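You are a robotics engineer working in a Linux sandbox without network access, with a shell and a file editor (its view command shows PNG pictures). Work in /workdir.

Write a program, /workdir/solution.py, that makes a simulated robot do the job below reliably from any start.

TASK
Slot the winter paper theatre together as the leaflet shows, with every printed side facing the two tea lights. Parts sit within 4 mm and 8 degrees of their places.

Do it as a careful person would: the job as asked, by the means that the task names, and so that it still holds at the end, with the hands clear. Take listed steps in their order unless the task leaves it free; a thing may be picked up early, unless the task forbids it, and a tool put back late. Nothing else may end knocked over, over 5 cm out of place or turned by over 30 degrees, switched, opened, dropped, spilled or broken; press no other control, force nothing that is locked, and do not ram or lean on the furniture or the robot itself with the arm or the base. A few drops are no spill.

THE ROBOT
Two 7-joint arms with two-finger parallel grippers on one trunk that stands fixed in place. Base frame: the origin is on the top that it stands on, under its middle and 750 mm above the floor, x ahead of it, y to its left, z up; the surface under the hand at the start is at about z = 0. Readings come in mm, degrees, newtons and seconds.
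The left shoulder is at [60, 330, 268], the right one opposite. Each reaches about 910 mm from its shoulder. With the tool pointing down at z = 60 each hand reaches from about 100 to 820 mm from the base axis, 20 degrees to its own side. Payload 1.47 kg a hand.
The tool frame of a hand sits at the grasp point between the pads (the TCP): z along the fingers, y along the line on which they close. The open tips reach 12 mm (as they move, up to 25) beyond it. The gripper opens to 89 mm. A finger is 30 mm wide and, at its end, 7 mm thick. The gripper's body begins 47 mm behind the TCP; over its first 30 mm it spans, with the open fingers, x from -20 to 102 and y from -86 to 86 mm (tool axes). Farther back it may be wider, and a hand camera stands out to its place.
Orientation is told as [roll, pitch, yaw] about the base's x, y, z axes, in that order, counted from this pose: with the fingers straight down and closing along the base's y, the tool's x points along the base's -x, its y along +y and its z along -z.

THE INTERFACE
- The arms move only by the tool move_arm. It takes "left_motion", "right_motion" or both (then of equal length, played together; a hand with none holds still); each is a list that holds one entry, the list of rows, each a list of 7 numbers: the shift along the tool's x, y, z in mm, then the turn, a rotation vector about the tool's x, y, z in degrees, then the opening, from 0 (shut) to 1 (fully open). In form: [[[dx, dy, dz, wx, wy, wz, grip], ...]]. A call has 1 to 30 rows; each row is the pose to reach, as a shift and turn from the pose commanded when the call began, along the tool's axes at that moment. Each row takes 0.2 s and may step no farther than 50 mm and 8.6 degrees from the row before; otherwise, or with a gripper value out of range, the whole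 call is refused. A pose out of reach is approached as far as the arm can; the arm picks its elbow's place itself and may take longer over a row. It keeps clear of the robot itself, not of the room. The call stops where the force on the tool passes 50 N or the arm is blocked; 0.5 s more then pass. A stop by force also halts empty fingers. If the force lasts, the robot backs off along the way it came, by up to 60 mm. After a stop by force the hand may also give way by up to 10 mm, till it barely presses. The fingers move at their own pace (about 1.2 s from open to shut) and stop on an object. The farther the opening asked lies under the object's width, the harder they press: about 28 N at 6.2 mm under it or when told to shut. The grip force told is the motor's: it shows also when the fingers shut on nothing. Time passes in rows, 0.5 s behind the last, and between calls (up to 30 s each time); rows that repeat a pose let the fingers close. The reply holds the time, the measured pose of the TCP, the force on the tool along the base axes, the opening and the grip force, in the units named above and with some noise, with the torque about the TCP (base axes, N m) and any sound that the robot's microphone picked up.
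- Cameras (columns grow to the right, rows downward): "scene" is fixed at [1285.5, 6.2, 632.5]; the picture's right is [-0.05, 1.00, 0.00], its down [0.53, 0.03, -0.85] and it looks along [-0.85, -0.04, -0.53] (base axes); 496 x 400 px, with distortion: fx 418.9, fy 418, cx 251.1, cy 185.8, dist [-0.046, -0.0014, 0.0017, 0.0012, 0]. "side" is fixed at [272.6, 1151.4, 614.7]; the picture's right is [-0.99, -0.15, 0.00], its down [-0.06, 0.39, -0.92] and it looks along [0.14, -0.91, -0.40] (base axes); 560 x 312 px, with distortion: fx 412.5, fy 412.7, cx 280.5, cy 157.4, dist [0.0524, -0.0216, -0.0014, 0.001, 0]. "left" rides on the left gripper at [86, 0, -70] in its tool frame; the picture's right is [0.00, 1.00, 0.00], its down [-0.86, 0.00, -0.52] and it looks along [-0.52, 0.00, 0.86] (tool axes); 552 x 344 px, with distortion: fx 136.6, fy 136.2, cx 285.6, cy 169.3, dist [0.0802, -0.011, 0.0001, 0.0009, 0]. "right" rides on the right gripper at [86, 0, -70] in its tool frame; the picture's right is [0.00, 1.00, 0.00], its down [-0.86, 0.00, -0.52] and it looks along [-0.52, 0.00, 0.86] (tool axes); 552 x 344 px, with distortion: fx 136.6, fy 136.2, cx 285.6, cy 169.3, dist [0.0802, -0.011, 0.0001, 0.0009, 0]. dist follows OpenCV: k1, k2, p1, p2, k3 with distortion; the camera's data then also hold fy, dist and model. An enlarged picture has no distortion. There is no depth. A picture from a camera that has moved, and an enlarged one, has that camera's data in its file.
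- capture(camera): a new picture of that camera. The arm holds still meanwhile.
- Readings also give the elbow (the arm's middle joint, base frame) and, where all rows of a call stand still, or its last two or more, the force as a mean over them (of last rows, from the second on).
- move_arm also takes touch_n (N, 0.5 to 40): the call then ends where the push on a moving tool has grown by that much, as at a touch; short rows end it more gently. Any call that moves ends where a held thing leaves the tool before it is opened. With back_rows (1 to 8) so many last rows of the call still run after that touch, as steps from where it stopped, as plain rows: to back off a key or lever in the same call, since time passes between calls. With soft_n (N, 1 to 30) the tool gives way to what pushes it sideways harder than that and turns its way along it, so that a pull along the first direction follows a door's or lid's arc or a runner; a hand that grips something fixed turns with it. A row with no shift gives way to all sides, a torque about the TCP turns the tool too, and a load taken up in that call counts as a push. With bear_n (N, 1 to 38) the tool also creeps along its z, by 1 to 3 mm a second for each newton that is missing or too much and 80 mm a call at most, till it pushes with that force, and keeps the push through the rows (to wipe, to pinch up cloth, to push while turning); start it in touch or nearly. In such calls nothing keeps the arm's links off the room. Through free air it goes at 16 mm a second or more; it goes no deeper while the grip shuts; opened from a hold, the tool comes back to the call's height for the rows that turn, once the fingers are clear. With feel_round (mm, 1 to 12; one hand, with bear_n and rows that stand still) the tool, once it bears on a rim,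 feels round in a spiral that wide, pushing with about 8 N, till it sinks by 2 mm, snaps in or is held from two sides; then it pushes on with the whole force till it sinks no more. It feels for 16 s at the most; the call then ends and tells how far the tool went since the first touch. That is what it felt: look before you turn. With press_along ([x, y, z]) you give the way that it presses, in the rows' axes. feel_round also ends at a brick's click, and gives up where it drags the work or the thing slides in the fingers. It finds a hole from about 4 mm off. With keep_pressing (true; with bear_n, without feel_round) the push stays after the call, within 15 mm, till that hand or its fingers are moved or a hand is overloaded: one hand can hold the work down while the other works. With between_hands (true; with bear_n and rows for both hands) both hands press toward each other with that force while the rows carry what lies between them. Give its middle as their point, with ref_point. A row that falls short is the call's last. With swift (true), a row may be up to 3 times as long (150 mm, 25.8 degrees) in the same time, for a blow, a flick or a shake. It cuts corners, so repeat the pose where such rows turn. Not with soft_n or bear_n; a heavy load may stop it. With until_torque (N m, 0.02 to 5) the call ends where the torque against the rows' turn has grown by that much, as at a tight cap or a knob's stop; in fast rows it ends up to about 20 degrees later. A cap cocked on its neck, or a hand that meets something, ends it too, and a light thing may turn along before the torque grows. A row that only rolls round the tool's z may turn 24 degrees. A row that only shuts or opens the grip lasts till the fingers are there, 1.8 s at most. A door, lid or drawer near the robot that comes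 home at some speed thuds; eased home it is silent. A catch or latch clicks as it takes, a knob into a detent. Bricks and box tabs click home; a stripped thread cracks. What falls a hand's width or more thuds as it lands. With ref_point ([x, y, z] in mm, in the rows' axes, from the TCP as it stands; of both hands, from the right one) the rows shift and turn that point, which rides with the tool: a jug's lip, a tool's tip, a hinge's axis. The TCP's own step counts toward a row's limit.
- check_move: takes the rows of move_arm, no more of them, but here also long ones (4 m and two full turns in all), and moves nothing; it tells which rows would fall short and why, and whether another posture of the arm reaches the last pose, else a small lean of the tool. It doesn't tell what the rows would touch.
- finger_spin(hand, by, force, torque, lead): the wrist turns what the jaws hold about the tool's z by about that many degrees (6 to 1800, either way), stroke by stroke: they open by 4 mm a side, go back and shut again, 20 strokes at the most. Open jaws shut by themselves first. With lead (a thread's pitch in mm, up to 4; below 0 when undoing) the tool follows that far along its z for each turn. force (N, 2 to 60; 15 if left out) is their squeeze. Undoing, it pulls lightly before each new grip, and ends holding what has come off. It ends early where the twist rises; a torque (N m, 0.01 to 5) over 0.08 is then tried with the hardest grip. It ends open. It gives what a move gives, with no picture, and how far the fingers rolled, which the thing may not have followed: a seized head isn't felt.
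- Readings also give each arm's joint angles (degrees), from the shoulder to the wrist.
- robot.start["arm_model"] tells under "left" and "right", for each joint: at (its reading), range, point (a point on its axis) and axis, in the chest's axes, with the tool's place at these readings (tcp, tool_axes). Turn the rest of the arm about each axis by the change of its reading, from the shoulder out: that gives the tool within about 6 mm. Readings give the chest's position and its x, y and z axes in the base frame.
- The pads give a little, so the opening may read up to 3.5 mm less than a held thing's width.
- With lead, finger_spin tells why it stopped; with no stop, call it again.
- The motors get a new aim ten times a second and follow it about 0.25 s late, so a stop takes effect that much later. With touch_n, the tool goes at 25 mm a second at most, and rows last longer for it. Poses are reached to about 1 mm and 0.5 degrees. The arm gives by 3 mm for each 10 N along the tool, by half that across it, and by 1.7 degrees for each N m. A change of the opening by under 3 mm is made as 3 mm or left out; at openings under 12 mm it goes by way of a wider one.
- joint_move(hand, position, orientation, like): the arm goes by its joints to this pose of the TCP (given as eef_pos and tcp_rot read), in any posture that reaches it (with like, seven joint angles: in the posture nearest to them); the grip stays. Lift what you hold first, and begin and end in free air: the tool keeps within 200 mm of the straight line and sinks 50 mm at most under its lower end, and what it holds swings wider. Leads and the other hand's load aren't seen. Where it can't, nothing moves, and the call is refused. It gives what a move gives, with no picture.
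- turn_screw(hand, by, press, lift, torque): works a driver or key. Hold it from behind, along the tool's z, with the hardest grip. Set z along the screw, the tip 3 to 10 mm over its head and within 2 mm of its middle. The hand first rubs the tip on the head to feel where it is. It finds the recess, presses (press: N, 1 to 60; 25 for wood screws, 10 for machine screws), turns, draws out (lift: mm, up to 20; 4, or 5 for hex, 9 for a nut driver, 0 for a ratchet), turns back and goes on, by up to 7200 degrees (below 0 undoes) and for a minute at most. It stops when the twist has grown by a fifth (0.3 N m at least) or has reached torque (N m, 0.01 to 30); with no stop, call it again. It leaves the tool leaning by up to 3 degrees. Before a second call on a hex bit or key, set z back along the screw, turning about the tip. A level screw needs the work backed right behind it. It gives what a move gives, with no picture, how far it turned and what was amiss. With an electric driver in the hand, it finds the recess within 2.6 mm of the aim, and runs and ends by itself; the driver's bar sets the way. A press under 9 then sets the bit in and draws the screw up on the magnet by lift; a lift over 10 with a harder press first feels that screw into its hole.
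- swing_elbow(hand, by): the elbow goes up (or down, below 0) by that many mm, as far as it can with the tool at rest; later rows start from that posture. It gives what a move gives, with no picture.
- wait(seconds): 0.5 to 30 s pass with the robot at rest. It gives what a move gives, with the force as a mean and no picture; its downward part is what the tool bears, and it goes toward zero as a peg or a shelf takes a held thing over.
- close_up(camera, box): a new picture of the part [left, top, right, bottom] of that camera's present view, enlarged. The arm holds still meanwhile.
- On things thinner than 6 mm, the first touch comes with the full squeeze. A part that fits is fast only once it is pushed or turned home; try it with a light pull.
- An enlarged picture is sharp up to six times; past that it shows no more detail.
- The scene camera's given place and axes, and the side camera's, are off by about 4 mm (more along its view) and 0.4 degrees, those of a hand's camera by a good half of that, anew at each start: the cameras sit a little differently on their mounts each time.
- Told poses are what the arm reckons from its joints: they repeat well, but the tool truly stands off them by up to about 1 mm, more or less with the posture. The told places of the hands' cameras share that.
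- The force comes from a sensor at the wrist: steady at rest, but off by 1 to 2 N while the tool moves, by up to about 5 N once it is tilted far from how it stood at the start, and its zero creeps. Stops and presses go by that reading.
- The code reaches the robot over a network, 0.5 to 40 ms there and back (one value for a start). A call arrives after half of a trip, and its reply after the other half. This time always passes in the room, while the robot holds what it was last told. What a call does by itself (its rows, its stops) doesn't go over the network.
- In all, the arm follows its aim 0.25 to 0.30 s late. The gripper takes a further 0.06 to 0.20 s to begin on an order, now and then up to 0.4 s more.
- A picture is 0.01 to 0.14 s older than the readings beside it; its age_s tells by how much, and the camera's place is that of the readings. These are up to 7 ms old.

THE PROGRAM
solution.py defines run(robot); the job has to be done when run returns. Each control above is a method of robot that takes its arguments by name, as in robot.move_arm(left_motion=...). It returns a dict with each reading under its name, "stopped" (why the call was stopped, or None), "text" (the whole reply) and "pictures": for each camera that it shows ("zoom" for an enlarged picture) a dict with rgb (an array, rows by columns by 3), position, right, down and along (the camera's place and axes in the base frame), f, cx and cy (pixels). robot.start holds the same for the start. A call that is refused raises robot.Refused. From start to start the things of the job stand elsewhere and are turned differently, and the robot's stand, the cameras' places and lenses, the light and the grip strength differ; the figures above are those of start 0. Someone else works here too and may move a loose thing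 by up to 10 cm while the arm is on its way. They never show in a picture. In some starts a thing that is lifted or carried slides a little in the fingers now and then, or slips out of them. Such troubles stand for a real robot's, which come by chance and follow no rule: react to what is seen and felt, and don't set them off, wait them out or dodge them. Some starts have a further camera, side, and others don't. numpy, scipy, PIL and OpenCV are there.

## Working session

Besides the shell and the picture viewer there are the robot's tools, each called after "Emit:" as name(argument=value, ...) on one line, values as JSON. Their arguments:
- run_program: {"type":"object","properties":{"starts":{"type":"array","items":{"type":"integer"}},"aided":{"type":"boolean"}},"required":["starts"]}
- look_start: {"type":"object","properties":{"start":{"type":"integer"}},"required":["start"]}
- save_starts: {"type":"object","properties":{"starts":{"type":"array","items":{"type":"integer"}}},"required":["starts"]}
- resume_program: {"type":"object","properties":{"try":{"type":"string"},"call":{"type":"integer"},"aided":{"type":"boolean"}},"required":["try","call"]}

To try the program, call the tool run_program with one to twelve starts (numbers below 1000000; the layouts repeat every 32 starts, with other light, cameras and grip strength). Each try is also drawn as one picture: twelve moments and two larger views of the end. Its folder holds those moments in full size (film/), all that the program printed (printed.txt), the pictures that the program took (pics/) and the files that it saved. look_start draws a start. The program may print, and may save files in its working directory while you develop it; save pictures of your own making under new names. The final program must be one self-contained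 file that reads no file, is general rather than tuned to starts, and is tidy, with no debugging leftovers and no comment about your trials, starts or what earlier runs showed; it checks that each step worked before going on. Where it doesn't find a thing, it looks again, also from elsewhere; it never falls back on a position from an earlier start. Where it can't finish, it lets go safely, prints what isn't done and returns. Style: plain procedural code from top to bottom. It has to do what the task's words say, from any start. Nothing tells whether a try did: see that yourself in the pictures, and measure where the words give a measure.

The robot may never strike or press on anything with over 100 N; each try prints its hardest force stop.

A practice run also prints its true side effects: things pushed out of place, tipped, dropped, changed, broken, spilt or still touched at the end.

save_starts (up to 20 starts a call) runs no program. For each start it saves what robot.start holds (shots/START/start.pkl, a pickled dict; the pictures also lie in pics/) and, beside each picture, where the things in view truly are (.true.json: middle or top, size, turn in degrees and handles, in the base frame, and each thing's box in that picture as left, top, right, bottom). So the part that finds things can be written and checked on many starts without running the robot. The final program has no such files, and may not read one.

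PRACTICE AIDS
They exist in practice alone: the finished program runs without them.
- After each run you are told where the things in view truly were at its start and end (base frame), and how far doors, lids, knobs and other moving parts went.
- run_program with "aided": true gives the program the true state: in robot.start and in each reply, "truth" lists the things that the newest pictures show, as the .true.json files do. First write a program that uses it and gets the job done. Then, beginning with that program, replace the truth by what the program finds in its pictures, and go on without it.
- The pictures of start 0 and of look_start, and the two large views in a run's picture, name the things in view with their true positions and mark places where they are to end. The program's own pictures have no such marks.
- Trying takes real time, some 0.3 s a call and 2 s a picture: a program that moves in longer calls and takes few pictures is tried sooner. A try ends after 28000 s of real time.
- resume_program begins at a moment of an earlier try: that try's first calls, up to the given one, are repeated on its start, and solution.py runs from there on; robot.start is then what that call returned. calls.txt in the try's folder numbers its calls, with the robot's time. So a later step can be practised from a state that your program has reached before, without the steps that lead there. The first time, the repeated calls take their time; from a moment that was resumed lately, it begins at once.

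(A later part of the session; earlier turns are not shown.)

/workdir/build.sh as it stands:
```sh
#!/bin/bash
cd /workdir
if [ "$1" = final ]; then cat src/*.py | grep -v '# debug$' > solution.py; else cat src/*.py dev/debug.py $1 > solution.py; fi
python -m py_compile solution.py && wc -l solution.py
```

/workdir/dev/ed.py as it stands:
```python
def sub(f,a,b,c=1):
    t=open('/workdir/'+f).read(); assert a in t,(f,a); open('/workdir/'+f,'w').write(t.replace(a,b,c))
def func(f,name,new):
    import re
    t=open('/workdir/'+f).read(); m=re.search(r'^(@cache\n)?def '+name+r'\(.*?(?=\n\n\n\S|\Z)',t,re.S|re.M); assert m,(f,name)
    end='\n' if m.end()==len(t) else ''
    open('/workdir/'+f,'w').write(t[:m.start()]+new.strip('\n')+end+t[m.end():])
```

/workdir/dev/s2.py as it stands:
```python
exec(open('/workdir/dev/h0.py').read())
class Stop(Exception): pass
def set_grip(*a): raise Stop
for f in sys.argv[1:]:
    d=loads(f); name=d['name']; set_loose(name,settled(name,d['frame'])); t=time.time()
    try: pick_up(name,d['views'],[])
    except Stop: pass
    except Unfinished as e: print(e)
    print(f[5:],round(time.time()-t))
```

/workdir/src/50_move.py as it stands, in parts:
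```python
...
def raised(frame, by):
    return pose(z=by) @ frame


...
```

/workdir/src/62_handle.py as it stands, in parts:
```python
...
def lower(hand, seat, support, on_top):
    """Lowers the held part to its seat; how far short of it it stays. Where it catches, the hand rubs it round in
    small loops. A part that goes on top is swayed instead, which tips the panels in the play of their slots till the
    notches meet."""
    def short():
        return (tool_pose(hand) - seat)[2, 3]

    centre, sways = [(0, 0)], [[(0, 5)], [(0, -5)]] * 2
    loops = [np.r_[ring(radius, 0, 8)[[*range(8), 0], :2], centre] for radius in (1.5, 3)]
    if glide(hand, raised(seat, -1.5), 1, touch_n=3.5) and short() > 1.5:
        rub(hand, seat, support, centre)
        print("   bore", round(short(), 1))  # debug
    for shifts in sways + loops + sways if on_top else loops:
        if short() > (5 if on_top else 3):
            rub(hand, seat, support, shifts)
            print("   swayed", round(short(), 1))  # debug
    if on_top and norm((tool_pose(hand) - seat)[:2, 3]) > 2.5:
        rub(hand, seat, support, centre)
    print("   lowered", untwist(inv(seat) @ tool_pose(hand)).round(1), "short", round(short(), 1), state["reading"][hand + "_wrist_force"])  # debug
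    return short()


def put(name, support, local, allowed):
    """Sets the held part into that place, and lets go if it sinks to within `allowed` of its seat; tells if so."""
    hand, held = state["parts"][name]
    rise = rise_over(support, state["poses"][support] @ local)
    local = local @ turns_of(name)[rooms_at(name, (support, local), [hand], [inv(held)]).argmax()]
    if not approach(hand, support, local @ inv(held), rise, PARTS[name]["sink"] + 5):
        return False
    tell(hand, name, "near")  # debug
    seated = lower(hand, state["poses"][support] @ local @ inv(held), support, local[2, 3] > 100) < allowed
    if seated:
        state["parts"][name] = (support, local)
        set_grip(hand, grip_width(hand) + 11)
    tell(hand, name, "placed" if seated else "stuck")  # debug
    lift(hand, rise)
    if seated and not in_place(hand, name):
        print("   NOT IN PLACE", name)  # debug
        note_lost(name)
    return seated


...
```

View /workdir/v/a.png

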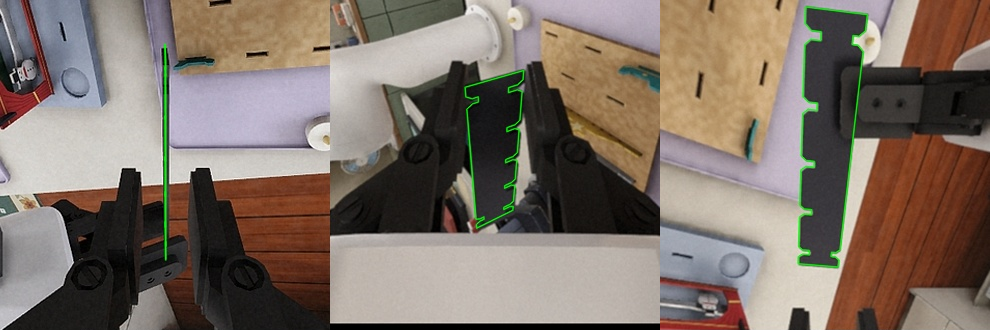

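```bash
cd /workdir && cat > /tmp/e.py <<'E'
exec(open('/workdir/dev/ed.py').read())
sub('src/62_handle.py','raised(seat, -1.5), 1, touch_n=3.5)','raised(seat, -5), 1, touch_n=3.5)')
sub('src/62_handle.py','seated = lower(hand,','seated = -4 < lower(hand,')
sub('src/62_handle.py','lets go if it sinks to within `allowed` of its seat; tells if so."""','lets go if it comes to rest within `allowed` of its seat; tells if so."""')
E
python /tmp/e.py; ./build.sh
```

```text
2097 solution.py
```

Emit:
run_program(starts=[7,12,13,16,18,19,3,33,36,37], aided=true)

```text
start 7: the program ran to its end; ended at 1512 s after 782 calls; force stops 0; side effects: none; picture: runs/036_start7/film.png
truly, at the start (base frame, mm): theatre stage middle [518.0, -61.0, 9.0], turned -107.0 degrees; curtain panel middle [540.0, -411.0, 61.0], turned 92.0 degrees; icicle panel middle [623.0, -408.0, 61.0], turned 92.0 degrees; forest panel middle [503.0, -413.0, 61.0], turned 92.0 degrees; hill panel middle [583.0, -410.0, 61.0], turned 92.0 degrees; night sky panel middle [463.0, -414.0, 61.0], turned 92.0 degrees; card cottage middle [514.0, 250.0, 37.0], turned 90.0 degrees; card deer middle [514.0, 318.0, 34.0], turned 90.0 degrees; card fox middle [569.0, 288.0, 29.0], turned 90.0 degrees; card snowman middle [569.0, 350.0, 34.0], turned 90.0 degrees; card sleigh middle [569.0, 221.0, 23.0], turned 90.0 degrees; notched comb middle [539.0, -294.0, 20.0], turned -178.0 degrees; battery tea light middle [639.0, 230.0, 23.0], turned 90.0 degrees; notched comb middle [537.0, -257.0, 20.0], turned -178.0 degrees; battery tea light middle [623.0, 303.0, 23.0], turned 75.0 degrees; star crest middle [459.0, 285.0, 28.0], turned 90.0 degrees
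truly, at the end (base frame, mm): theatre stage middle [519.0, -62.0, 9.0], turned -107.0 degrees; curtain panel middle [487.0, -52.0, 62.0], turned -107.0 degrees; icicle panel middle [516.0, -62.0, 62.0], turned -107.0 degrees; forest panel middle [545.0, -71.0, 62.0], turned -107.0 degrees; hill panel middle [573.0, -80.0, 62.0], turned -107.0 degrees; night sky panel middle [602.0, -89.0, 62.0], turned -107.0 degrees; card cottage middle [579.0, -104.0, 38.0], turned -107.0 degrees; card deer middle [563.0, -57.0, 35.0], turned -107.0 degrees; card fox middle [520.0, -94.0, 30.0], turned -107.0 degrees; card snowman middle [512.0, -18.0, 35.0], turned -107.0 degrees; card sleigh middle [452.0, -43.0, 24.0], turned -107.0 degrees; notched comb middle [527.0, -132.0, 117.0], turned 162.0 degrees; battery tea light middle [433.0, -101.0, 30.0], turned 163.0 degrees; notched comb middle [565.0, -10.0, 117.0], turned 162.0 degrees; battery tea light middle [470.0, 17.0, 30.0], turned 107.0 degrees; star crest middle [489.0, -53.0, 143.0], turned -107.0 degrees
Slipped out of the fingers: the star crest.
The theatre is put together.
FINALE t 1511.7 calls 781 seen 15 worst 3.7 odd {'night sky': ([1.1, 2.3, 0.0], 2, 0.0), 'forest': ([0.9, 2.5, 0.0], 2, 0.0), 'first comb': ([0.7, 3.5, 0.0], 0, -91.0), 'second comb': ([0.5, 3.4, 0.0], 0, -91.0), 'star crest': ([0.3, 3.7, 0.5], 0, 0.0)} []

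start 12: the program ran to its end; ended at 1181 s after 679 calls; force stops 0; side effects: none; picture: runs/036_start12/film.png
truly, at the start (base frame, mm): theatre stage middle [474.0, -206.0, 9.0], turned -177.0 degrees; curtain panel middle [549.0, -578.0, 61.0], turned 83.0 degrees; icicle panel middle [631.0, -588.0, 61.0], turned 83.0 degrees; forest panel middle [512.0, -574.0, 61.0], turned 83.0 degrees; hill panel middle [591.0, -583.0, 61.0], turned 83.0 degrees; night sky panel middle [472.0, -569.0, 61.0], turned 83.0 degrees; card cottage middle [514.0, 50.0, 37.0], turned 90.0 degrees; card deer middle [514.0, 118.0, 34.0], turned 90.0 degrees; card fox middle [569.0, 88.0, 29.0], turned 90.0 degrees; card snowman middle [569.0, 150.0, 34.0], turned 90.0 degrees; card sleigh middle [569.0, 21.0, 23.0], turned 90.0 degrees; notched comb middle [565.0, -463.0, 20.0], turned 173.0 degrees; battery tea light middle [468.0, 217.0, 23.0], turned -142.0 degrees; notched comb middle [570.0, -426.0, 20.0], turned 173.0 degrees; battery tea light middle [356.0, 52.0, 18.0], turned 37.0 degrees; star crest middle [459.0, 85.0, 28.0], turned 90.0 degrees
truly, at the end (base frame, mm): theatre stage middle [474.0, -208.0, 9.0], turned -176.0 degrees; curtain panel middle [472.0, -173.0, 62.0], turned -176.0 degrees; icicle panel middle [474.0, -203.0, 62.0], turned -176.0 degrees; forest panel middle [476.0, -233.0, 62.0], turned -176.0 degrees; hill panel middle [477.0, -263.0, 62.0], turned -176.0 degrees; night sky panel middle [479.0, -293.0, 62.0], turned -176.0 degrees; card cottage middle [456.0, -279.0, 38.0], turned -176.0 degrees; card deer middle [494.0, -247.0, 35.0], turned -176.0 degrees; card fox middle [445.0, -220.0, 30.0], turned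 -176.0 degrees; card snowman middle [512.0, -186.0, 35.0], turned -176.0 degrees; card sleigh middle [468.0, -138.0, 24.0], turned -176.0 degrees; notched comb middle [412.0, -237.0, 117.0], turned -86.0 degrees; battery tea light middle [408.0, -142.0, 30.0], turned -58.0 degrees; notched comb middle [539.0, -229.0, 117.0], turned 94.0 degrees; battery tea light middle [531.0, -135.0, 30.0], turned 100.0 degrees; star crest middle [472.0, -173.0, 143.0], turned -176.0 degrees
Slipped out of the fingers: the snowman.
The theatre is put together.
FINALE t 1180.5 calls 677 seen 15 worst 1.1 odd {} []

start 13: the program ran to its end; ended at 1417 s after 802 calls; force stops 0; side effects: none; picture: runs/036_start13/film.png
truly, at the start (base frame, mm): theatre stage middle [513.0, -234.0, 9.0], turned 12.0 degrees; curtain panel middle [541.0, -599.0, 61.0], turned 85.0 degrees; icicle panel middle [623.0, -607.0, 61.0], turned 85.0 degrees; forest panel middle [503.0, -595.0, 61.0], turned 85.0 degrees; hill panel middle [583.0, -603.0, 61.0], turned 85.0 degrees; night sky panel middle [463.0, -591.0, 61.0], turned 85.0 degrees; card cottage middle [514.0, 50.0, 37.0], turned 90.0 degrees; card deer middle [514.0, 118.0, 34.0], turned 90.0 degrees; card fox middle [569.0, 88.0, 29.0], turned 90.0 degrees; card snowman middle [569.0, 150.0, 34.0], turned 90.0 degrees; card sleigh middle [569.0, 21.0, 23.0], turned 90.0 degrees; notched comb middle [554.0, -483.0, 20.0], turned 175.0 degrees; battery tea light middle [345.0, 70.0, 18.0], turned 167.0 degrees; notched comb middle [558.0, -446.0, 20.0], turned 175.0 degrees; battery tea light middle [635.0, 207.0, 23.0], turned 30.0 degrees; star crest middle [459.0, 85.0, 28.0], turned 90.0 degrees
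truly, at the end (base frame, mm): theatre stage middle [520.0, -230.0, 9.0], turned 13.0 degrees; curtain panel middle [528.0, -264.0, 62.0], turned 13.0 degrees; icicle panel middle [521.0, -235.0, 62.0], turned 13.0 degrees; forest panel middle [515.0, -205.0, 62.0], turned 13.0 degrees; hill panel middle [508.0, -176.0, 62.0], turned 13.0 degrees; night sky panel middle [502.0, -147.0, 62.0], turned 13.0 degrees; card cottage middle [526.0, -157.0, 38.0], turned 13.0 degrees; card deer middle [494.0, -194.0, 35.0], turned 13.0 degrees; card fox middle [547.0, -214.0, 30.0], turned 13.0 degrees; card snowman middle [485.0, -258.0, 35.0], turned 13.0 degrees; card sleigh middle [536.0, -298.0, 24.0], turned 12.0 degrees; notched comb middle [577.0, -191.0, 117.0], turned -77.0 degrees; battery tea light middle [596.0, -285.0, 30.0], turned 59.0 degrees; notched comb middle [452.0, -219.0, 117.0], turned -77.0 degrees; battery tea light middle [475.0, -311.0, 30.0], turned 41.0 degrees; star crest middle [528.0, -263.0, 143.0], turned 13.0 degrees
Slipped out of the fingers: the fox.
Slipped out of the fingers: the moon crest.
The theatre is put together.
FINALE t 1416.8 calls 800 seen 15 worst 1.3 odd {} []

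start 16: the program ran to its end; ended at 1041 s after 625 calls; force stops 0; side effects: none; picture: runs/036_start16/film.png
truly, at the start (base frame, mm): theatre stage middle [528.0, -208.0, 9.0], turned 91.0 degrees; curtain panel middle [543.0, -546.0, 61.0], turned 85.0 degrees; icicle panel middle [625.0, -553.0, 61.0], turned 85.0 degrees; forest panel middle [505.0, -542.0, 61.0], turned 85.0 degrees; hill panel middle [585.0, -550.0, 61.0], turned 85.0 degrees; night sky panel middle [466.0, -539.0, 61.0], turned 85.0 degrees; card cottage middle [514.0, 50.0, 37.0], turned 90.0 degrees; card deer middle [514.0, 118.0, 34.0], turned 90.0 degrees; card fox middle [569.0, 88.0, 29.0], turned 90.0 degrees; card snowman middle [569.0, 150.0, 34.0], turned 90.0 degrees; card sleigh middle [569.0, 21.0, 23.0], turned 90.0 degrees; notched comb middle [556.0, -429.0, 20.0], turned 175.0 degrees; battery tea light middle [639.0, 30.0, 23.0], turned 90.0 degrees; notched comb middle [559.0, -393.0, 20.0], turned 175.0 degrees; battery tea light middle [668.0, 199.0, 23.0], turned 82.0 degrees; star crest middle [459.0, 85.0, 28.0], turned 90.0 degrees
truly, at the end (base frame, mm): theatre stage middle [521.0, -206.0, 9.0], turned 90.0 degrees; curtain panel middle [556.0, -207.0, 62.0], turned 90.0 degrees; icicle panel middle [526.0, -206.0, 62.0], turned 90.0 degrees; forest panel middle [496.0, -206.0, 62.0], turned 90.0 degrees; hill panel middle [466.0, -206.0, 62.0], turned 90.0 degrees; night sky panel middle [436.0, -206.0, 62.0], turned 90.0 degrees; card cottage middle [451.0, -184.0, 38.0], turned 89.0 degrees; card deer middle [481.0, -224.0, 35.0], turned 90.0 degrees; card fox middle [511.0, -176.0, 30.0], turned 89.0 degrees; card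 snowman middle [541.0, -246.0, 35.0], turned 90.0 degrees; card sleigh middle [591.0, -205.0, 24.0], turned 90.0 degrees; notched comb middle [497.0, -142.0, 117.0], turned 180.0 degrees; battery tea light middle [591.0, -268.0, 30.0], turned -180.0 degrees; notched comb middle [496.0, -270.0, 117.0], turned 180.0 degrees; battery tea light middle [591.0, -144.0, 30.0], turned -169.0 degrees; star crest middle [556.0, -206.0, 143.0], turned 90.0 degrees
Slipped out of the fingers: the fox.
The theatre is put together.
FINALE t 1040.5 calls 624 seen 15 worst 0.9 odd {} []

start 18: the program ran to its end; ended at 1210 s after 674 calls; force stops 0; side effects: none; picture: runs/036_start18/film.png
truly, at the start (base frame, mm): theatre stage middle [533.0, -25.0, 9.0], turned 159.0 degrees; curtain panel middle [552.0, -407.0, 61.0], turned 95.0 degrees; icicle panel middle [634.0, -399.0, 61.0], turned 95.0 degrees; forest panel middle [515.0, -410.0, 61.0], turned 95.0 degrees; hill panel middle [595.0, -403.0, 61.0], turned 95.0 degrees; night sky panel middle [475.0, -414.0, 61.0], turned 95.0 degrees; card cottage middle [514.0, 250.0, 37.0], turned 90.0 degrees; card deer middle [514.0, 318.0, 34.0], turned 90.0 degrees; card fox middle [569.0, 288.0, 29.0], turned 90.0 degrees; card snowman middle [569.0, 350.0, 34.0], turned 90.0 degrees; card sleigh middle [569.0, 221.0, 23.0], turned 90.0 degrees; notched comb middle [544.0, -290.0, 20.0], turned -175.0 degrees; battery tea light middle [485.0, 412.0, 23.0], turned -5.0 degrees; notched comb middle [541.0, -253.0, 20.0], turned -175.0 degrees; battery tea light middle [341.0, 333.0, 18.0], turned 60.0 degrees; star crest middle [459.0, 285.0, 28.0], turned 90.0 degrees
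truly, at the end (base frame, mm): theatre stage middle [531.0, -25.0, 9.0], turned 159.0 degrees; curtain panel middle [544.0, 7.0, 62.0], turned 159.0 degrees; icicle panel middle [533.0, -21.0, 62.0], turned 159.0 degrees; forest panel middle [523.0, -49.0, 62.0], turned 159.0 degrees; hill panel middle [512.0, -77.0, 62.0], turned 159.0 degrees; night sky panel middle [501.0, -105.0, 62.0], turned 159.0 degrees; card cottage middle [485.0, -83.0, 38.0], turned 159.0 degrees; card deer middle [534.0, -69.0, 35.0], turned 159.0 degrees; card fox middle [500.0, -24.0, 30.0], turned 159.0 degrees; card snowman middle [575.0, -21.0, 35.0], turned 159.0 degrees; card sleigh middle [555.0, 41.0, 24.0], turned 159.0 degrees; notched comb middle [463.0, -26.0, 117.0], turned -111.0 degrees; battery tea light middle [499.0, 62.0, 30.0], turned -27.0 degrees; notched comb middle [582.0, -72.0, 117.0], turned -111.0 degrees; battery tea light middle [614.0, 18.0, 30.0], turned 79.0 degrees; star crest middle [545.0, 7.0, 143.0], turned 159.0 degrees
Slipped out of the fingers: the hill.
Slipped out of the fingers: the curtain.
The theatre is put together.
FINALE t 1209.7 calls 672 seen 15 worst 1.7 odd {} []

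start 19: the program ran to its end; ended at 1322 s after 725 calls; force stops 0; side effects: none; picture: runs/036_start19/film.png
truly, at the start (base frame, mm): theatre stage middle [553.0, -251.0, 9.0], turned 179.0 degrees; curtain panel middle [539.0, -597.0, 61.0], turned 91.0 degrees; icicle panel middle [621.0, -595.0, 61.0], turned 91.0 degrees; forest panel middle [501.0, -597.0, 61.0], turned 91.0 degrees; hill panel middle [581.0, -596.0, 61.0], turned 91.0 degrees; night sky panel middle [461.0, -598.0, 61.0], turned 91.0 degrees; card cottage middle [493.0, 58.0, 37.0], turned 89.0 degrees; card deer middle [495.0, 126.0, 34.0], turned 89.0 degrees; card fox middle [549.0, 95.0, 29.0], turned 89.0 degrees; card snowman middle [551.0, 157.0, 34.0], turned 89.0 degrees; card sleigh middle [547.0, 28.0, 23.0], turned 89.0 degrees; notched comb middle [539.0, -480.0, 20.0], turned -179.0 degrees; battery tea light middle [617.0, 35.0, 23.0], turned 89.0 degrees; notched comb middle [538.0, -443.0, 20.0], turned -179.0 degrees; battery tea light middle [618.0, 205.0, 23.0], turned 175.0 degrees; star crest middle [439.0, 94.0, 28.0], turned 89.0 degrees
truly, at the end (base frame, mm): theatre stage middle [543.0, -252.0, 9.0], turned 179.0 degrees; curtain panel middle [544.0, -217.0, 62.0], turned 179.0 degrees; icicle panel middle [543.0, -247.0, 62.0], turned 179.0 degrees; forest panel middle [542.0, -277.0, 62.0], turned 179.0 degrees; hill panel middle [542.0, -307.0, 62.0], turned 179.0 degrees; night sky panel middle [541.0, -337.0, 62.0], turned 179.0 degrees; card cottage middle [520.0, -321.0, 38.0], turned 179.0 degrees; card deer middle [560.0, -292.0, 35.0], turned 179.0 degrees; card fox middle [513.0, -261.0, 30.0], turned 179.0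 degrees; card snowman middle [583.0, -232.0, 35.0], turned 179.0 degrees; card sleigh middle [543.0, -182.0, 24.0], turned 179.0 degrees; notched comb middle [478.0, -276.0, 117.0], turned -91.0 degrees; battery tea light middle [482.0, -181.0, 30.0], turned -73.0 degrees; notched comb middle [606.0, -278.0, 117.0], turned 89.0 degrees; battery tea light middle [606.0, -183.0, 30.0], turned -6.0 degrees; star crest middle [544.0, -217.0, 143.0], turned 179.0 degrees
Slipped out of the fingers: the snowman.
Slipped out of the fingers: the snowman.
The theatre is put together.
FINALE t 1322.3 calls 723 seen 15 worst 1.1 odd {} []

start 3: the program ran to its end; ended at 1098 s after 615 calls; force stops 0; side effects: none; picture: runs/036_start3/film.png
truly, at the start (base frame, mm): theatre stage middle [495.0, 4.0, 9.0], turned -96.0 degrees; curtain panel middle [540.0, -392.0, 61.0], turned 80.0 degrees; icicle panel middle [621.0, -406.0, 61.0], turned 80.0 degrees; forest panel middle [502.0, -385.0, 61.0], turned 80.0 degrees; hill panel middle [581.0, -399.0, 61.0], turned 80.0 degrees; night sky panel middle [463.0, -378.0, 61.0], turned 80.0 degrees; card cottage middle [515.0, 245.0, 37.0], turned 98.0 degrees; card deer middle [505.0, 313.0, 34.0], turned 98.0 degrees; card fox middle [563.0, 291.0, 29.0], turned 98.0 degrees; card snowman middle [554.0, 352.0, 34.0], turned 98.0 degrees; card sleigh middle [573.0, 225.0, 23.0], turned 98.0 degrees; notched comb middle [562.0, -277.0, 20.0], turned 170.0 degrees; battery tea light middle [475.0, 406.0, 23.0], turned -108.0 degrees; notched comb middle [568.0, -240.0, 20.0], turned 170.0 degrees; battery tea light middle [626.0, 269.0, 23.0], turned 155.0 degrees; star crest middle [455.0,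 272.0, 28.0], turned 98.0 degrees
truly, at the end (base frame, mm): theatre stage middle [527.0, -16.0, 9.0], turned -96.0 degrees; curtain panel middle [492.0, -12.0, 62.0], turned -96.0 degrees; icicle panel middle [522.0, -15.0, 62.0], turned -96.0 degrees; forest panel middle [552.0, -18.0, 62.0], turned -96.0 degrees; hill panel middle [582.0, -22.0, 62.0], turned -96.0 degrees; night sky panel middle [611.0, -25.0, 62.0], turned -96.0 degrees; card cottage middle [594.0, -45.0, 38.0], turned -96.0 degrees; card deer middle [569.0, -2.0, 35.0], turned -96.0 degrees; card fox middle [534.0, -46.0, 30.0], turned -96.0 degrees; card snowman middle [512.0, 26.0, 35.0], turned -96.0 degrees; card sleigh middle [457.0, -9.0, 24.0], turned -96.0 degrees; notched comb middle [545.0, -82.0, 117.0], turned 174.0 degrees; battery tea light middle [464.0, 53.0, 30.0], turned 116.0 degrees; notched comb middle [559.0, 45.0, 117.0], turned 174.0 degrees; battery tea light middle [450.0, -70.0, 30.0], turned -102.0 degrees; star crest middle [492.0, -12.0, 143.0], turned -96.0 degrees
The theatre is put together.
FINALE t 1098.0 calls 615 seen 15 worst 0.9 odd {} []

start 33: the program ran to its end; ended at 1058 s after 628 calls; force stops 0; side effects: none; picture: runs/036_start33/film.png
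truly, at the start (base frame, mm): theatre stage middle [575.0, -13.0, 9.0], turned -14.0 degrees; curtain panel middle [561.0, -357.0, 61.0], turned 90.0 degrees; icicle panel middle [644.0, -358.0, 61.0], turned 90.0 degrees; forest panel middle [524.0, -357.0, 61.0], turned 90.0 degrees; hill panel middle [604.0, -358.0, 61.0], turned 90.0 degrees; night sky panel middle [484.0, -357.0, 61.0], turned 90.0 degrees; card cottage middle [505.0, 238.0, 37.0], turned 92.0 degrees; card deer middle [503.0, 306.0, 34.0], turned 92.0 degrees; card fox middle [559.0, 278.0, 29.0], turned 92.0 degrees; card snowman middle [557.0, 340.0, 34.0], turned 92.0 degrees; card sleigh middle [561.0, 211.0, 23.0], turned 92.0 degrees; notched comb middle [565.0, -240.0, 20.0], turned 180.0 degrees; battery tea light middle [467.0, 402.0, 23.0], turned 65.0 degrees; notched comb middle [565.0, -203.0, 20.0], turned 180.0 degrees; battery tea light middle [650.0, 282.0, 23.0], turned 46.0 degrees; star crest middle [449.0, 271.0, 28.0], turned 92.0 degrees
truly, at the end (base frame, mm): theatre stage middle [569.0, -11.0, 9.0], turned -14.0 degrees; curtain panel middle [561.0, -45.0, 62.0], turned -14.0 degrees; icicle panel middle [568.0, -16.0, 62.0], turned -14.0 degrees; forest panel middle [575.0, 13.0, 62.0], turned -14.0 degrees; hill panel middle [582.0, 42.0, 62.0], turned -14.0 degrees; night sky panel middle [589.0, 71.0, 62.0], turned -14.0 degrees; card cottage middle [607.0, 51.0, 38.0], turned -14.0 degrees; card deer middle [561.0, 32.0, 35.0], turned -14.0 degrees; card fox middle [600.0, -9.0, 30.0], turned -14.0 degrees; card snowman middle [525.0, -21.0, 35.0], turned -14.0 degrees; card sleigh middle [553.0, -79.0, 24.0], turned -14.0 degrees; notched comb middle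 [637.0, -2.0, 117.0], turned -104.0 degrees; battery tea light middle [493.0, -64.0, 30.0], turned -8.0 degrees; notched comb middle [513.0, 28.0, 117.0], turned -104.0 degrees; battery tea light middle [613.0, -94.0, 30.0], turned 132.0 degrees; star crest middle [561.0, -45.0, 143.0], turned -14.0 degrees
The theatre is put together.
FINALE t 1057.7 calls 628 seen 15 worst 1.2 odd {} []

start 36: the program ran to its end; ended at 1350 s after 704 calls; force stops 0; side effects: none; picture: runs/036_start36/film.png
truly, at the start (base frame, mm): theatre stage middle [565.0, -185.0, 9.0], turned -180.0 degrees; curtain panel middle [539.0, -541.0, 61.0], turned 95.0 degrees; icicle panel middle [621.0, -534.0, 61.0], turned 95.0 degrees; forest panel middle [502.0, -544.0, 61.0], turned 95.0 degrees; hill panel middle [581.0, -537.0, 61.0], turned 95.0 degrees; night sky panel middle [462.0, -548.0, 61.0], turned 95.0 degrees; card cottage middle [489.0, 57.0, 37.0], turned 90.0 degrees; card deer middle [490.0, 125.0, 34.0], turned 90.0 degrees; card fox middle [545.0, 95.0, 29.0], turned 90.0 degrees; card snowman middle [545.0, 157.0, 34.0], turned 90.0 degrees; card sleigh middle [544.0, 28.0, 23.0], turned 90.0 degrees; notched comb middle [531.0, -424.0, 20.0], turned -175.0 degrees; battery tea light middle [495.0, 207.0, 23.0], turned 136.0 degrees; notched comb middle [528.0, -387.0, 20.0], turned -175.0 degrees; battery tea light middle [587.0, 180.0, 23.0], turned 82.0 degrees; star crest middle [435.0, 93.0, 28.0], turned 90.0 degrees
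truly, at the end (base frame, mm): theatre stage middle [564.0, -184.0, 9.0], turned 180.0 degrees; curtain panel middle [564.0, -149.0, 62.0], turned 180.0 degrees; icicle panel middle [564.0, -179.0, 62.0], turned 180.0 degrees; forest panel middle [564.0, -209.0, 62.0], turned 180.0 degrees; hill panel middle [564.0, -240.0, 62.0], turned 180.0 degrees; night sky panel middle [564.0, -270.0, 62.0], turned 180.0 degrees; card cottage middle [542.0, -254.0, 38.0], turned 180.0 degrees; card deer middle [582.0, -225.0, 35.0], turned -180.0 degrees; card fox middle [534.0, -194.0, 30.0], turned -180.0 degrees; card snowman middle [604.0, -164.0, 35.0], turned 180.0 degrees; card sleigh middle [563.0, -114.0, 24.0], turned 179.0 degrees; notched comb middle [500.0, -209.0, 117.0], turned 90.0 degrees; battery tea light middle [627.0, -114.0, 30.0], turned -164.0 degrees; notched comb middle [628.0, -209.0, 117.0], turned 90.0 degrees; battery tea light middle [503.0, -114.0, 30.0], turned -58.0 degrees; star crest middle [565.0, -149.0, 143.0], turned 180.0 degrees
Slipped out of the fingers: the first comb.
Slipped out of the fingers: the second comb.
The theatre is put together.
FINALE t 1349.9 calls 702 seen 15 worst 1.1 odd {} []

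start 37: the program ran to its end; ended at 1015 s after 616 calls; force stops 0; side effects: none; picture: runs/036_start37/film.png
truly, at the start (base frame, mm): theatre stage middle [549.0, -230.0, 9.0], turned -131.0 degrees; curtain panel middle [563.0, -561.0, 61.0], turned 90.0 degrees; icicle panel middle [645.0, -561.0, 61.0], turned 90.0 degrees; forest panel middle [525.0, -560.0, 61.0], turned 90.0 degrees; hill panel middle [605.0, -561.0, 61.0], turned 90.0 degrees; night sky panel middle [485.0, -560.0, 61.0], turned 90.0 degrees; card cottage middle [514.0, 50.0, 37.0], turned 90.0 degrees; card deer middle [514.0, 118.0, 34.0], turned 90.0 degrees; card fox middle [569.0, 88.0, 29.0], turned 90.0 degrees; card snowman middle [569.0, 150.0, 34.0], turned 90.0 degrees; card sleigh middle [569.0, 21.0, 23.0], turned 90.0 degrees; notched comb middle [566.0, -444.0, 20.0], turned 180.0 degrees; battery tea light middle [523.0, 208.0, 23.0], turned 89.0 degrees; notched comb middle [566.0, -407.0, 20.0], turned 180.0 degrees; battery tea light middle [354.0, 70.0, 18.0], turned 11.0 degrees; star crest middle [459.0, 85.0, 28.0], turned 90.0 degrees
truly, at the end (base frame, mm): theatre stage middle [547.0, -224.0, 9.0], turned -132.0 degrees; curtain panel middle [521.0, -201.0, 62.0], turned -132.0 degrees; icicle panel middle [543.0, -221.0, 62.0], turned -132.0 degrees; forest panel middle [565.0, -241.0, 62.0], turned -132.0 degrees; hill panel middle [588.0, -261.0, 62.0], turned -132.0 degrees; night sky panel middle [610.0, -281.0, 62.0], turned -132.0 degrees; card cottage middle [585.0, -287.0, 38.0], turned -133.0 degrees; card deer middle [589.0, -237.0, 35.0], turned -132.0 degrees; card fox middle [534.0, -253.0, 30.0], turned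 -132.0 degrees; card snowman middle [559.0, -181.0, 35.0], turned -132.0 degrees; card sleigh middle [494.0, -178.0, 24.0], turned -132.0 degrees; notched comb middle [522.0, -289.0, 117.0], turned 138.0 degrees; battery tea light middle [453.0, -224.0, 30.0], turned -64.0 degrees; notched comb middle [608.0, -193.0, 117.0], turned 138.0 degrees; battery tea light middle [536.0, -132.0, 30.0], turned 120.0 degrees; star crest middle [521.0, -201.0, 143.0], turned -132.0 degrees
Slipped out of the fingers: the snowman.
The theatre is put together.
FINALE t 1014.9 calls 615 seen 15 worst 1.4 odd {} []
```

```bash
cd /workdir && ls && wc -l src/*.py
```

```text
__pycache__
build.sh
dev
mont.py
pics
runs
shots
solution.py
src
start0
truth.py
v
    26 src/10_head.py
    90 src/20_geom.py
    38 src/22_kit.py
    67 src/23_shapes.py
    76 src/25_look.py
    41 src/30_find.py
   103 src/32_fit.py
   108 src/40_arm.py
   223 src/50_move.py
   304 src/55_see.py
   231 src/57_loose.py
   106 src/60_plan.py
   130 src/62_handle.py
   294 src/64_recover.py
    73 src/65_stage.py
   106 src/66_job.py
  2016 total
```

```bash
cd /workdir && python dev/lg.py 036_start7 | cut -c1-220 | head -150
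```

```text
##### 036_start7
263 == icicles | icicles right merit 29 | deliver right stage [0 -5] [[29]] | [near [-0.5 -0.1 -5.8] yaw 0 tilt 0 ] | sw 6.1 | sw 5.9 | low 5.9 | stuck | 295 held [0 0 -5.7 0 0.1 0 ] [0.58 0.5 ] | deliver right stage [0 
314 == curtain | curtain right merit 29 | deliver right stage [0 -35] [[28]] | [near [0 0.3 -0.5] yaw 0 tilt 1 ] | sw 12.7 | sw 0.9 | low 0.9
343 == first comb | first comb right merit 29 | deliver right stage [-64 25] [[29]] | [near [-1.2 -0.2 0 ] yaw 0 tilt 0 ] | sw 5.0 | low 3.8 | stuck | 378 held [1 0 0.8 0 -3.6 0 ] [0.69 0.68] | deliver right stage [-64 2
487 == star crest | star crest left merit 28 | 498 Slipped out of the fingers: the star crest. | 512 found star crest [477 290 12 -60 -79 82] 0.69 4 | shove star crest [-17 -10 0] left True 20 93 | touched -1.8 | shoved 
651 == sleigh | sleigh left merit 8 | deliver left figure rack [0 78.5] [[10]] | [near [-0.2 -0.3 -0.1] yaw 0 tilt 0 ] | low -0.1 | sleigh right merit 22 | deliver right stage [0 -70] [[20]] | [near [-0.6 0 -0.4] yaw 0 t
713 == first tea light | first tea light left merit 18 | deliver left stage [-62 -70] [[14]] | [near [0.7 1.2 -1.1] yaw -106 tilt 0 ] | sw 0.4 | low 0.4
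745 == second tea light | second tea light left merit 17 | deliver left stage [62 -70] [[14]] | [near [0 0.9 -0.2] yaw -110 tilt 0 ] | sw 2.5 | low 2.5 | The theatre is put together.
```

```bash
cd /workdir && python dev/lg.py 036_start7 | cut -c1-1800
```

```text
##### 036_start7
263 == icicles | icicles right merit 29 | deliver right stage [0 -5] [[29]] | [near [-0.5 -0.1 -5.8] yaw 0 tilt 0 ] | sw 6.1 | sw 5.9 | low 5.9 | stuck | 295 held [0 0 -5.7 0 0.1 0 ] [0.58 0.5 ] | deliver right stage [0 -5] [[29]] | [near [-0.4 0.1 -0.3] yaw 0 tilt 0 ] | low 0.5
314 == curtain | curtain right merit 29 | deliver right stage [0 -35] [[28]] | [near [0 0.3 -0.5] yaw 0 tilt 1 ] | sw 12.7 | sw 0.9 | low 0.9
343 == first comb | first comb right merit 29 | deliver right stage [-64 25] [[29]] | [near [-1.2 -0.2 0 ] yaw 0 tilt 0 ] | sw 5.0 | low 3.8 | stuck | 378 held [1 0 0.8 0 -3.6 0 ] [0.69 0.68] | deliver right stage [-64 25] [[27]] | [near [-0.3 0.2 -4.2] yaw 0 tilt 0 ] | sw 8.2 | sw 8.2 | sw 7.8 | sw 8.2 | sw 8.2 | sw 7.9 | sw 7.9 | sw 8.2 | sw 8.0 | sw 8.2 | low 8.3 | stuck | 409 held [1.6 0 -3.5 0 -4.1 0 ] [0.73 0.72] | deliver right stage [-64 25] [[26]] | [near [-0.4 0.1 -4.6] yaw 0 tilt 0 ] | sw 12.4 | sw 4.3 | low 4.3
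487 == star crest | star crest left merit 28 | 498 Slipped out of the fingers: the star crest. | 512 found star crest [477 290 12 -60 -79 82] 0.69 4 | shove star crest [-17 -10 0] left True 20 93 | touched -1.8 | shoved [-16.8 -9.6 0.8] | 534 found star crest [465 283 12 -59 -80 83] 0.69 4 | shove star crest [-10 -17 0] left True 20 92 | touched -1.5 | shoved [-12.4 -20.7 0.2] | 556 found star crest [457 279 12 -55 -86 88] 0.68 4 | shove star crest [0 -20 0] left True 20 84 | touched -1.9 | shoved [-0.1 -24.6 0.6] | 578 found star crest [456 272 12 -54 -86 89] 0.67 4 | shove star crest [0 -20 0] left True 20 62 | touched -1.7 | shoved [-0.2 -24.1 0.2] | 600 found star crest [456 263 12 -54 -86 90] 0.67 4 | 600 pick up star crest right 21 of 56 [-65 -23 7 0 127 127] 14 24 | close [0.3 0 0.1 0 0 0 ] 0.56 | shut 14.1 | deliver right stage [0 -35] [[-99]] | 617 hand over right to left [0 0 37 0 0 0] [28 28 28 28 27 27] | 619 held [-0.6 2.4 -0.5 0 1.1 1 ] [0.25 0.25] | taken 3.1 [-0.6, -0.8, 0.9] | 634 held [0.6 0 0.1 0 -0.8 0 ] [0.71 0.71] | deliver left stage [0 -35] [[29]] | [near [-0.4 -0.3 0.9] yaw 0 tilt 0 ] | low -0.8
651 == sleigh | sleigh left merit 8 | deliver left figure rack [0 78.5] [[10]] | [near [-0.2 -0.3 -0.1] yaw 0 tilt 0 ] | low -0.1 | sleigh right merit 22 | deliver right stage [0 -70] [[20]] | [near [-0.6 0 -0.4] yaw 0 tilt 0 ] | low 0.5
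713 == first tea light | first tea light left merit 18 | deliver left stage [-62 -70] [[14]] | [near [0.7 1.2 -1.1] yaw -106 tilt 0 ] | sw 0.4 | low 0.4
745 == second tea light | second tea light left merit 17 | deliver left stage [62 -70] [[14]] | [near [0 0.9 -0.2] yaw -110 tilt 0 ] | sw 2.5 | low 2.5 | The theatre is put together.
```

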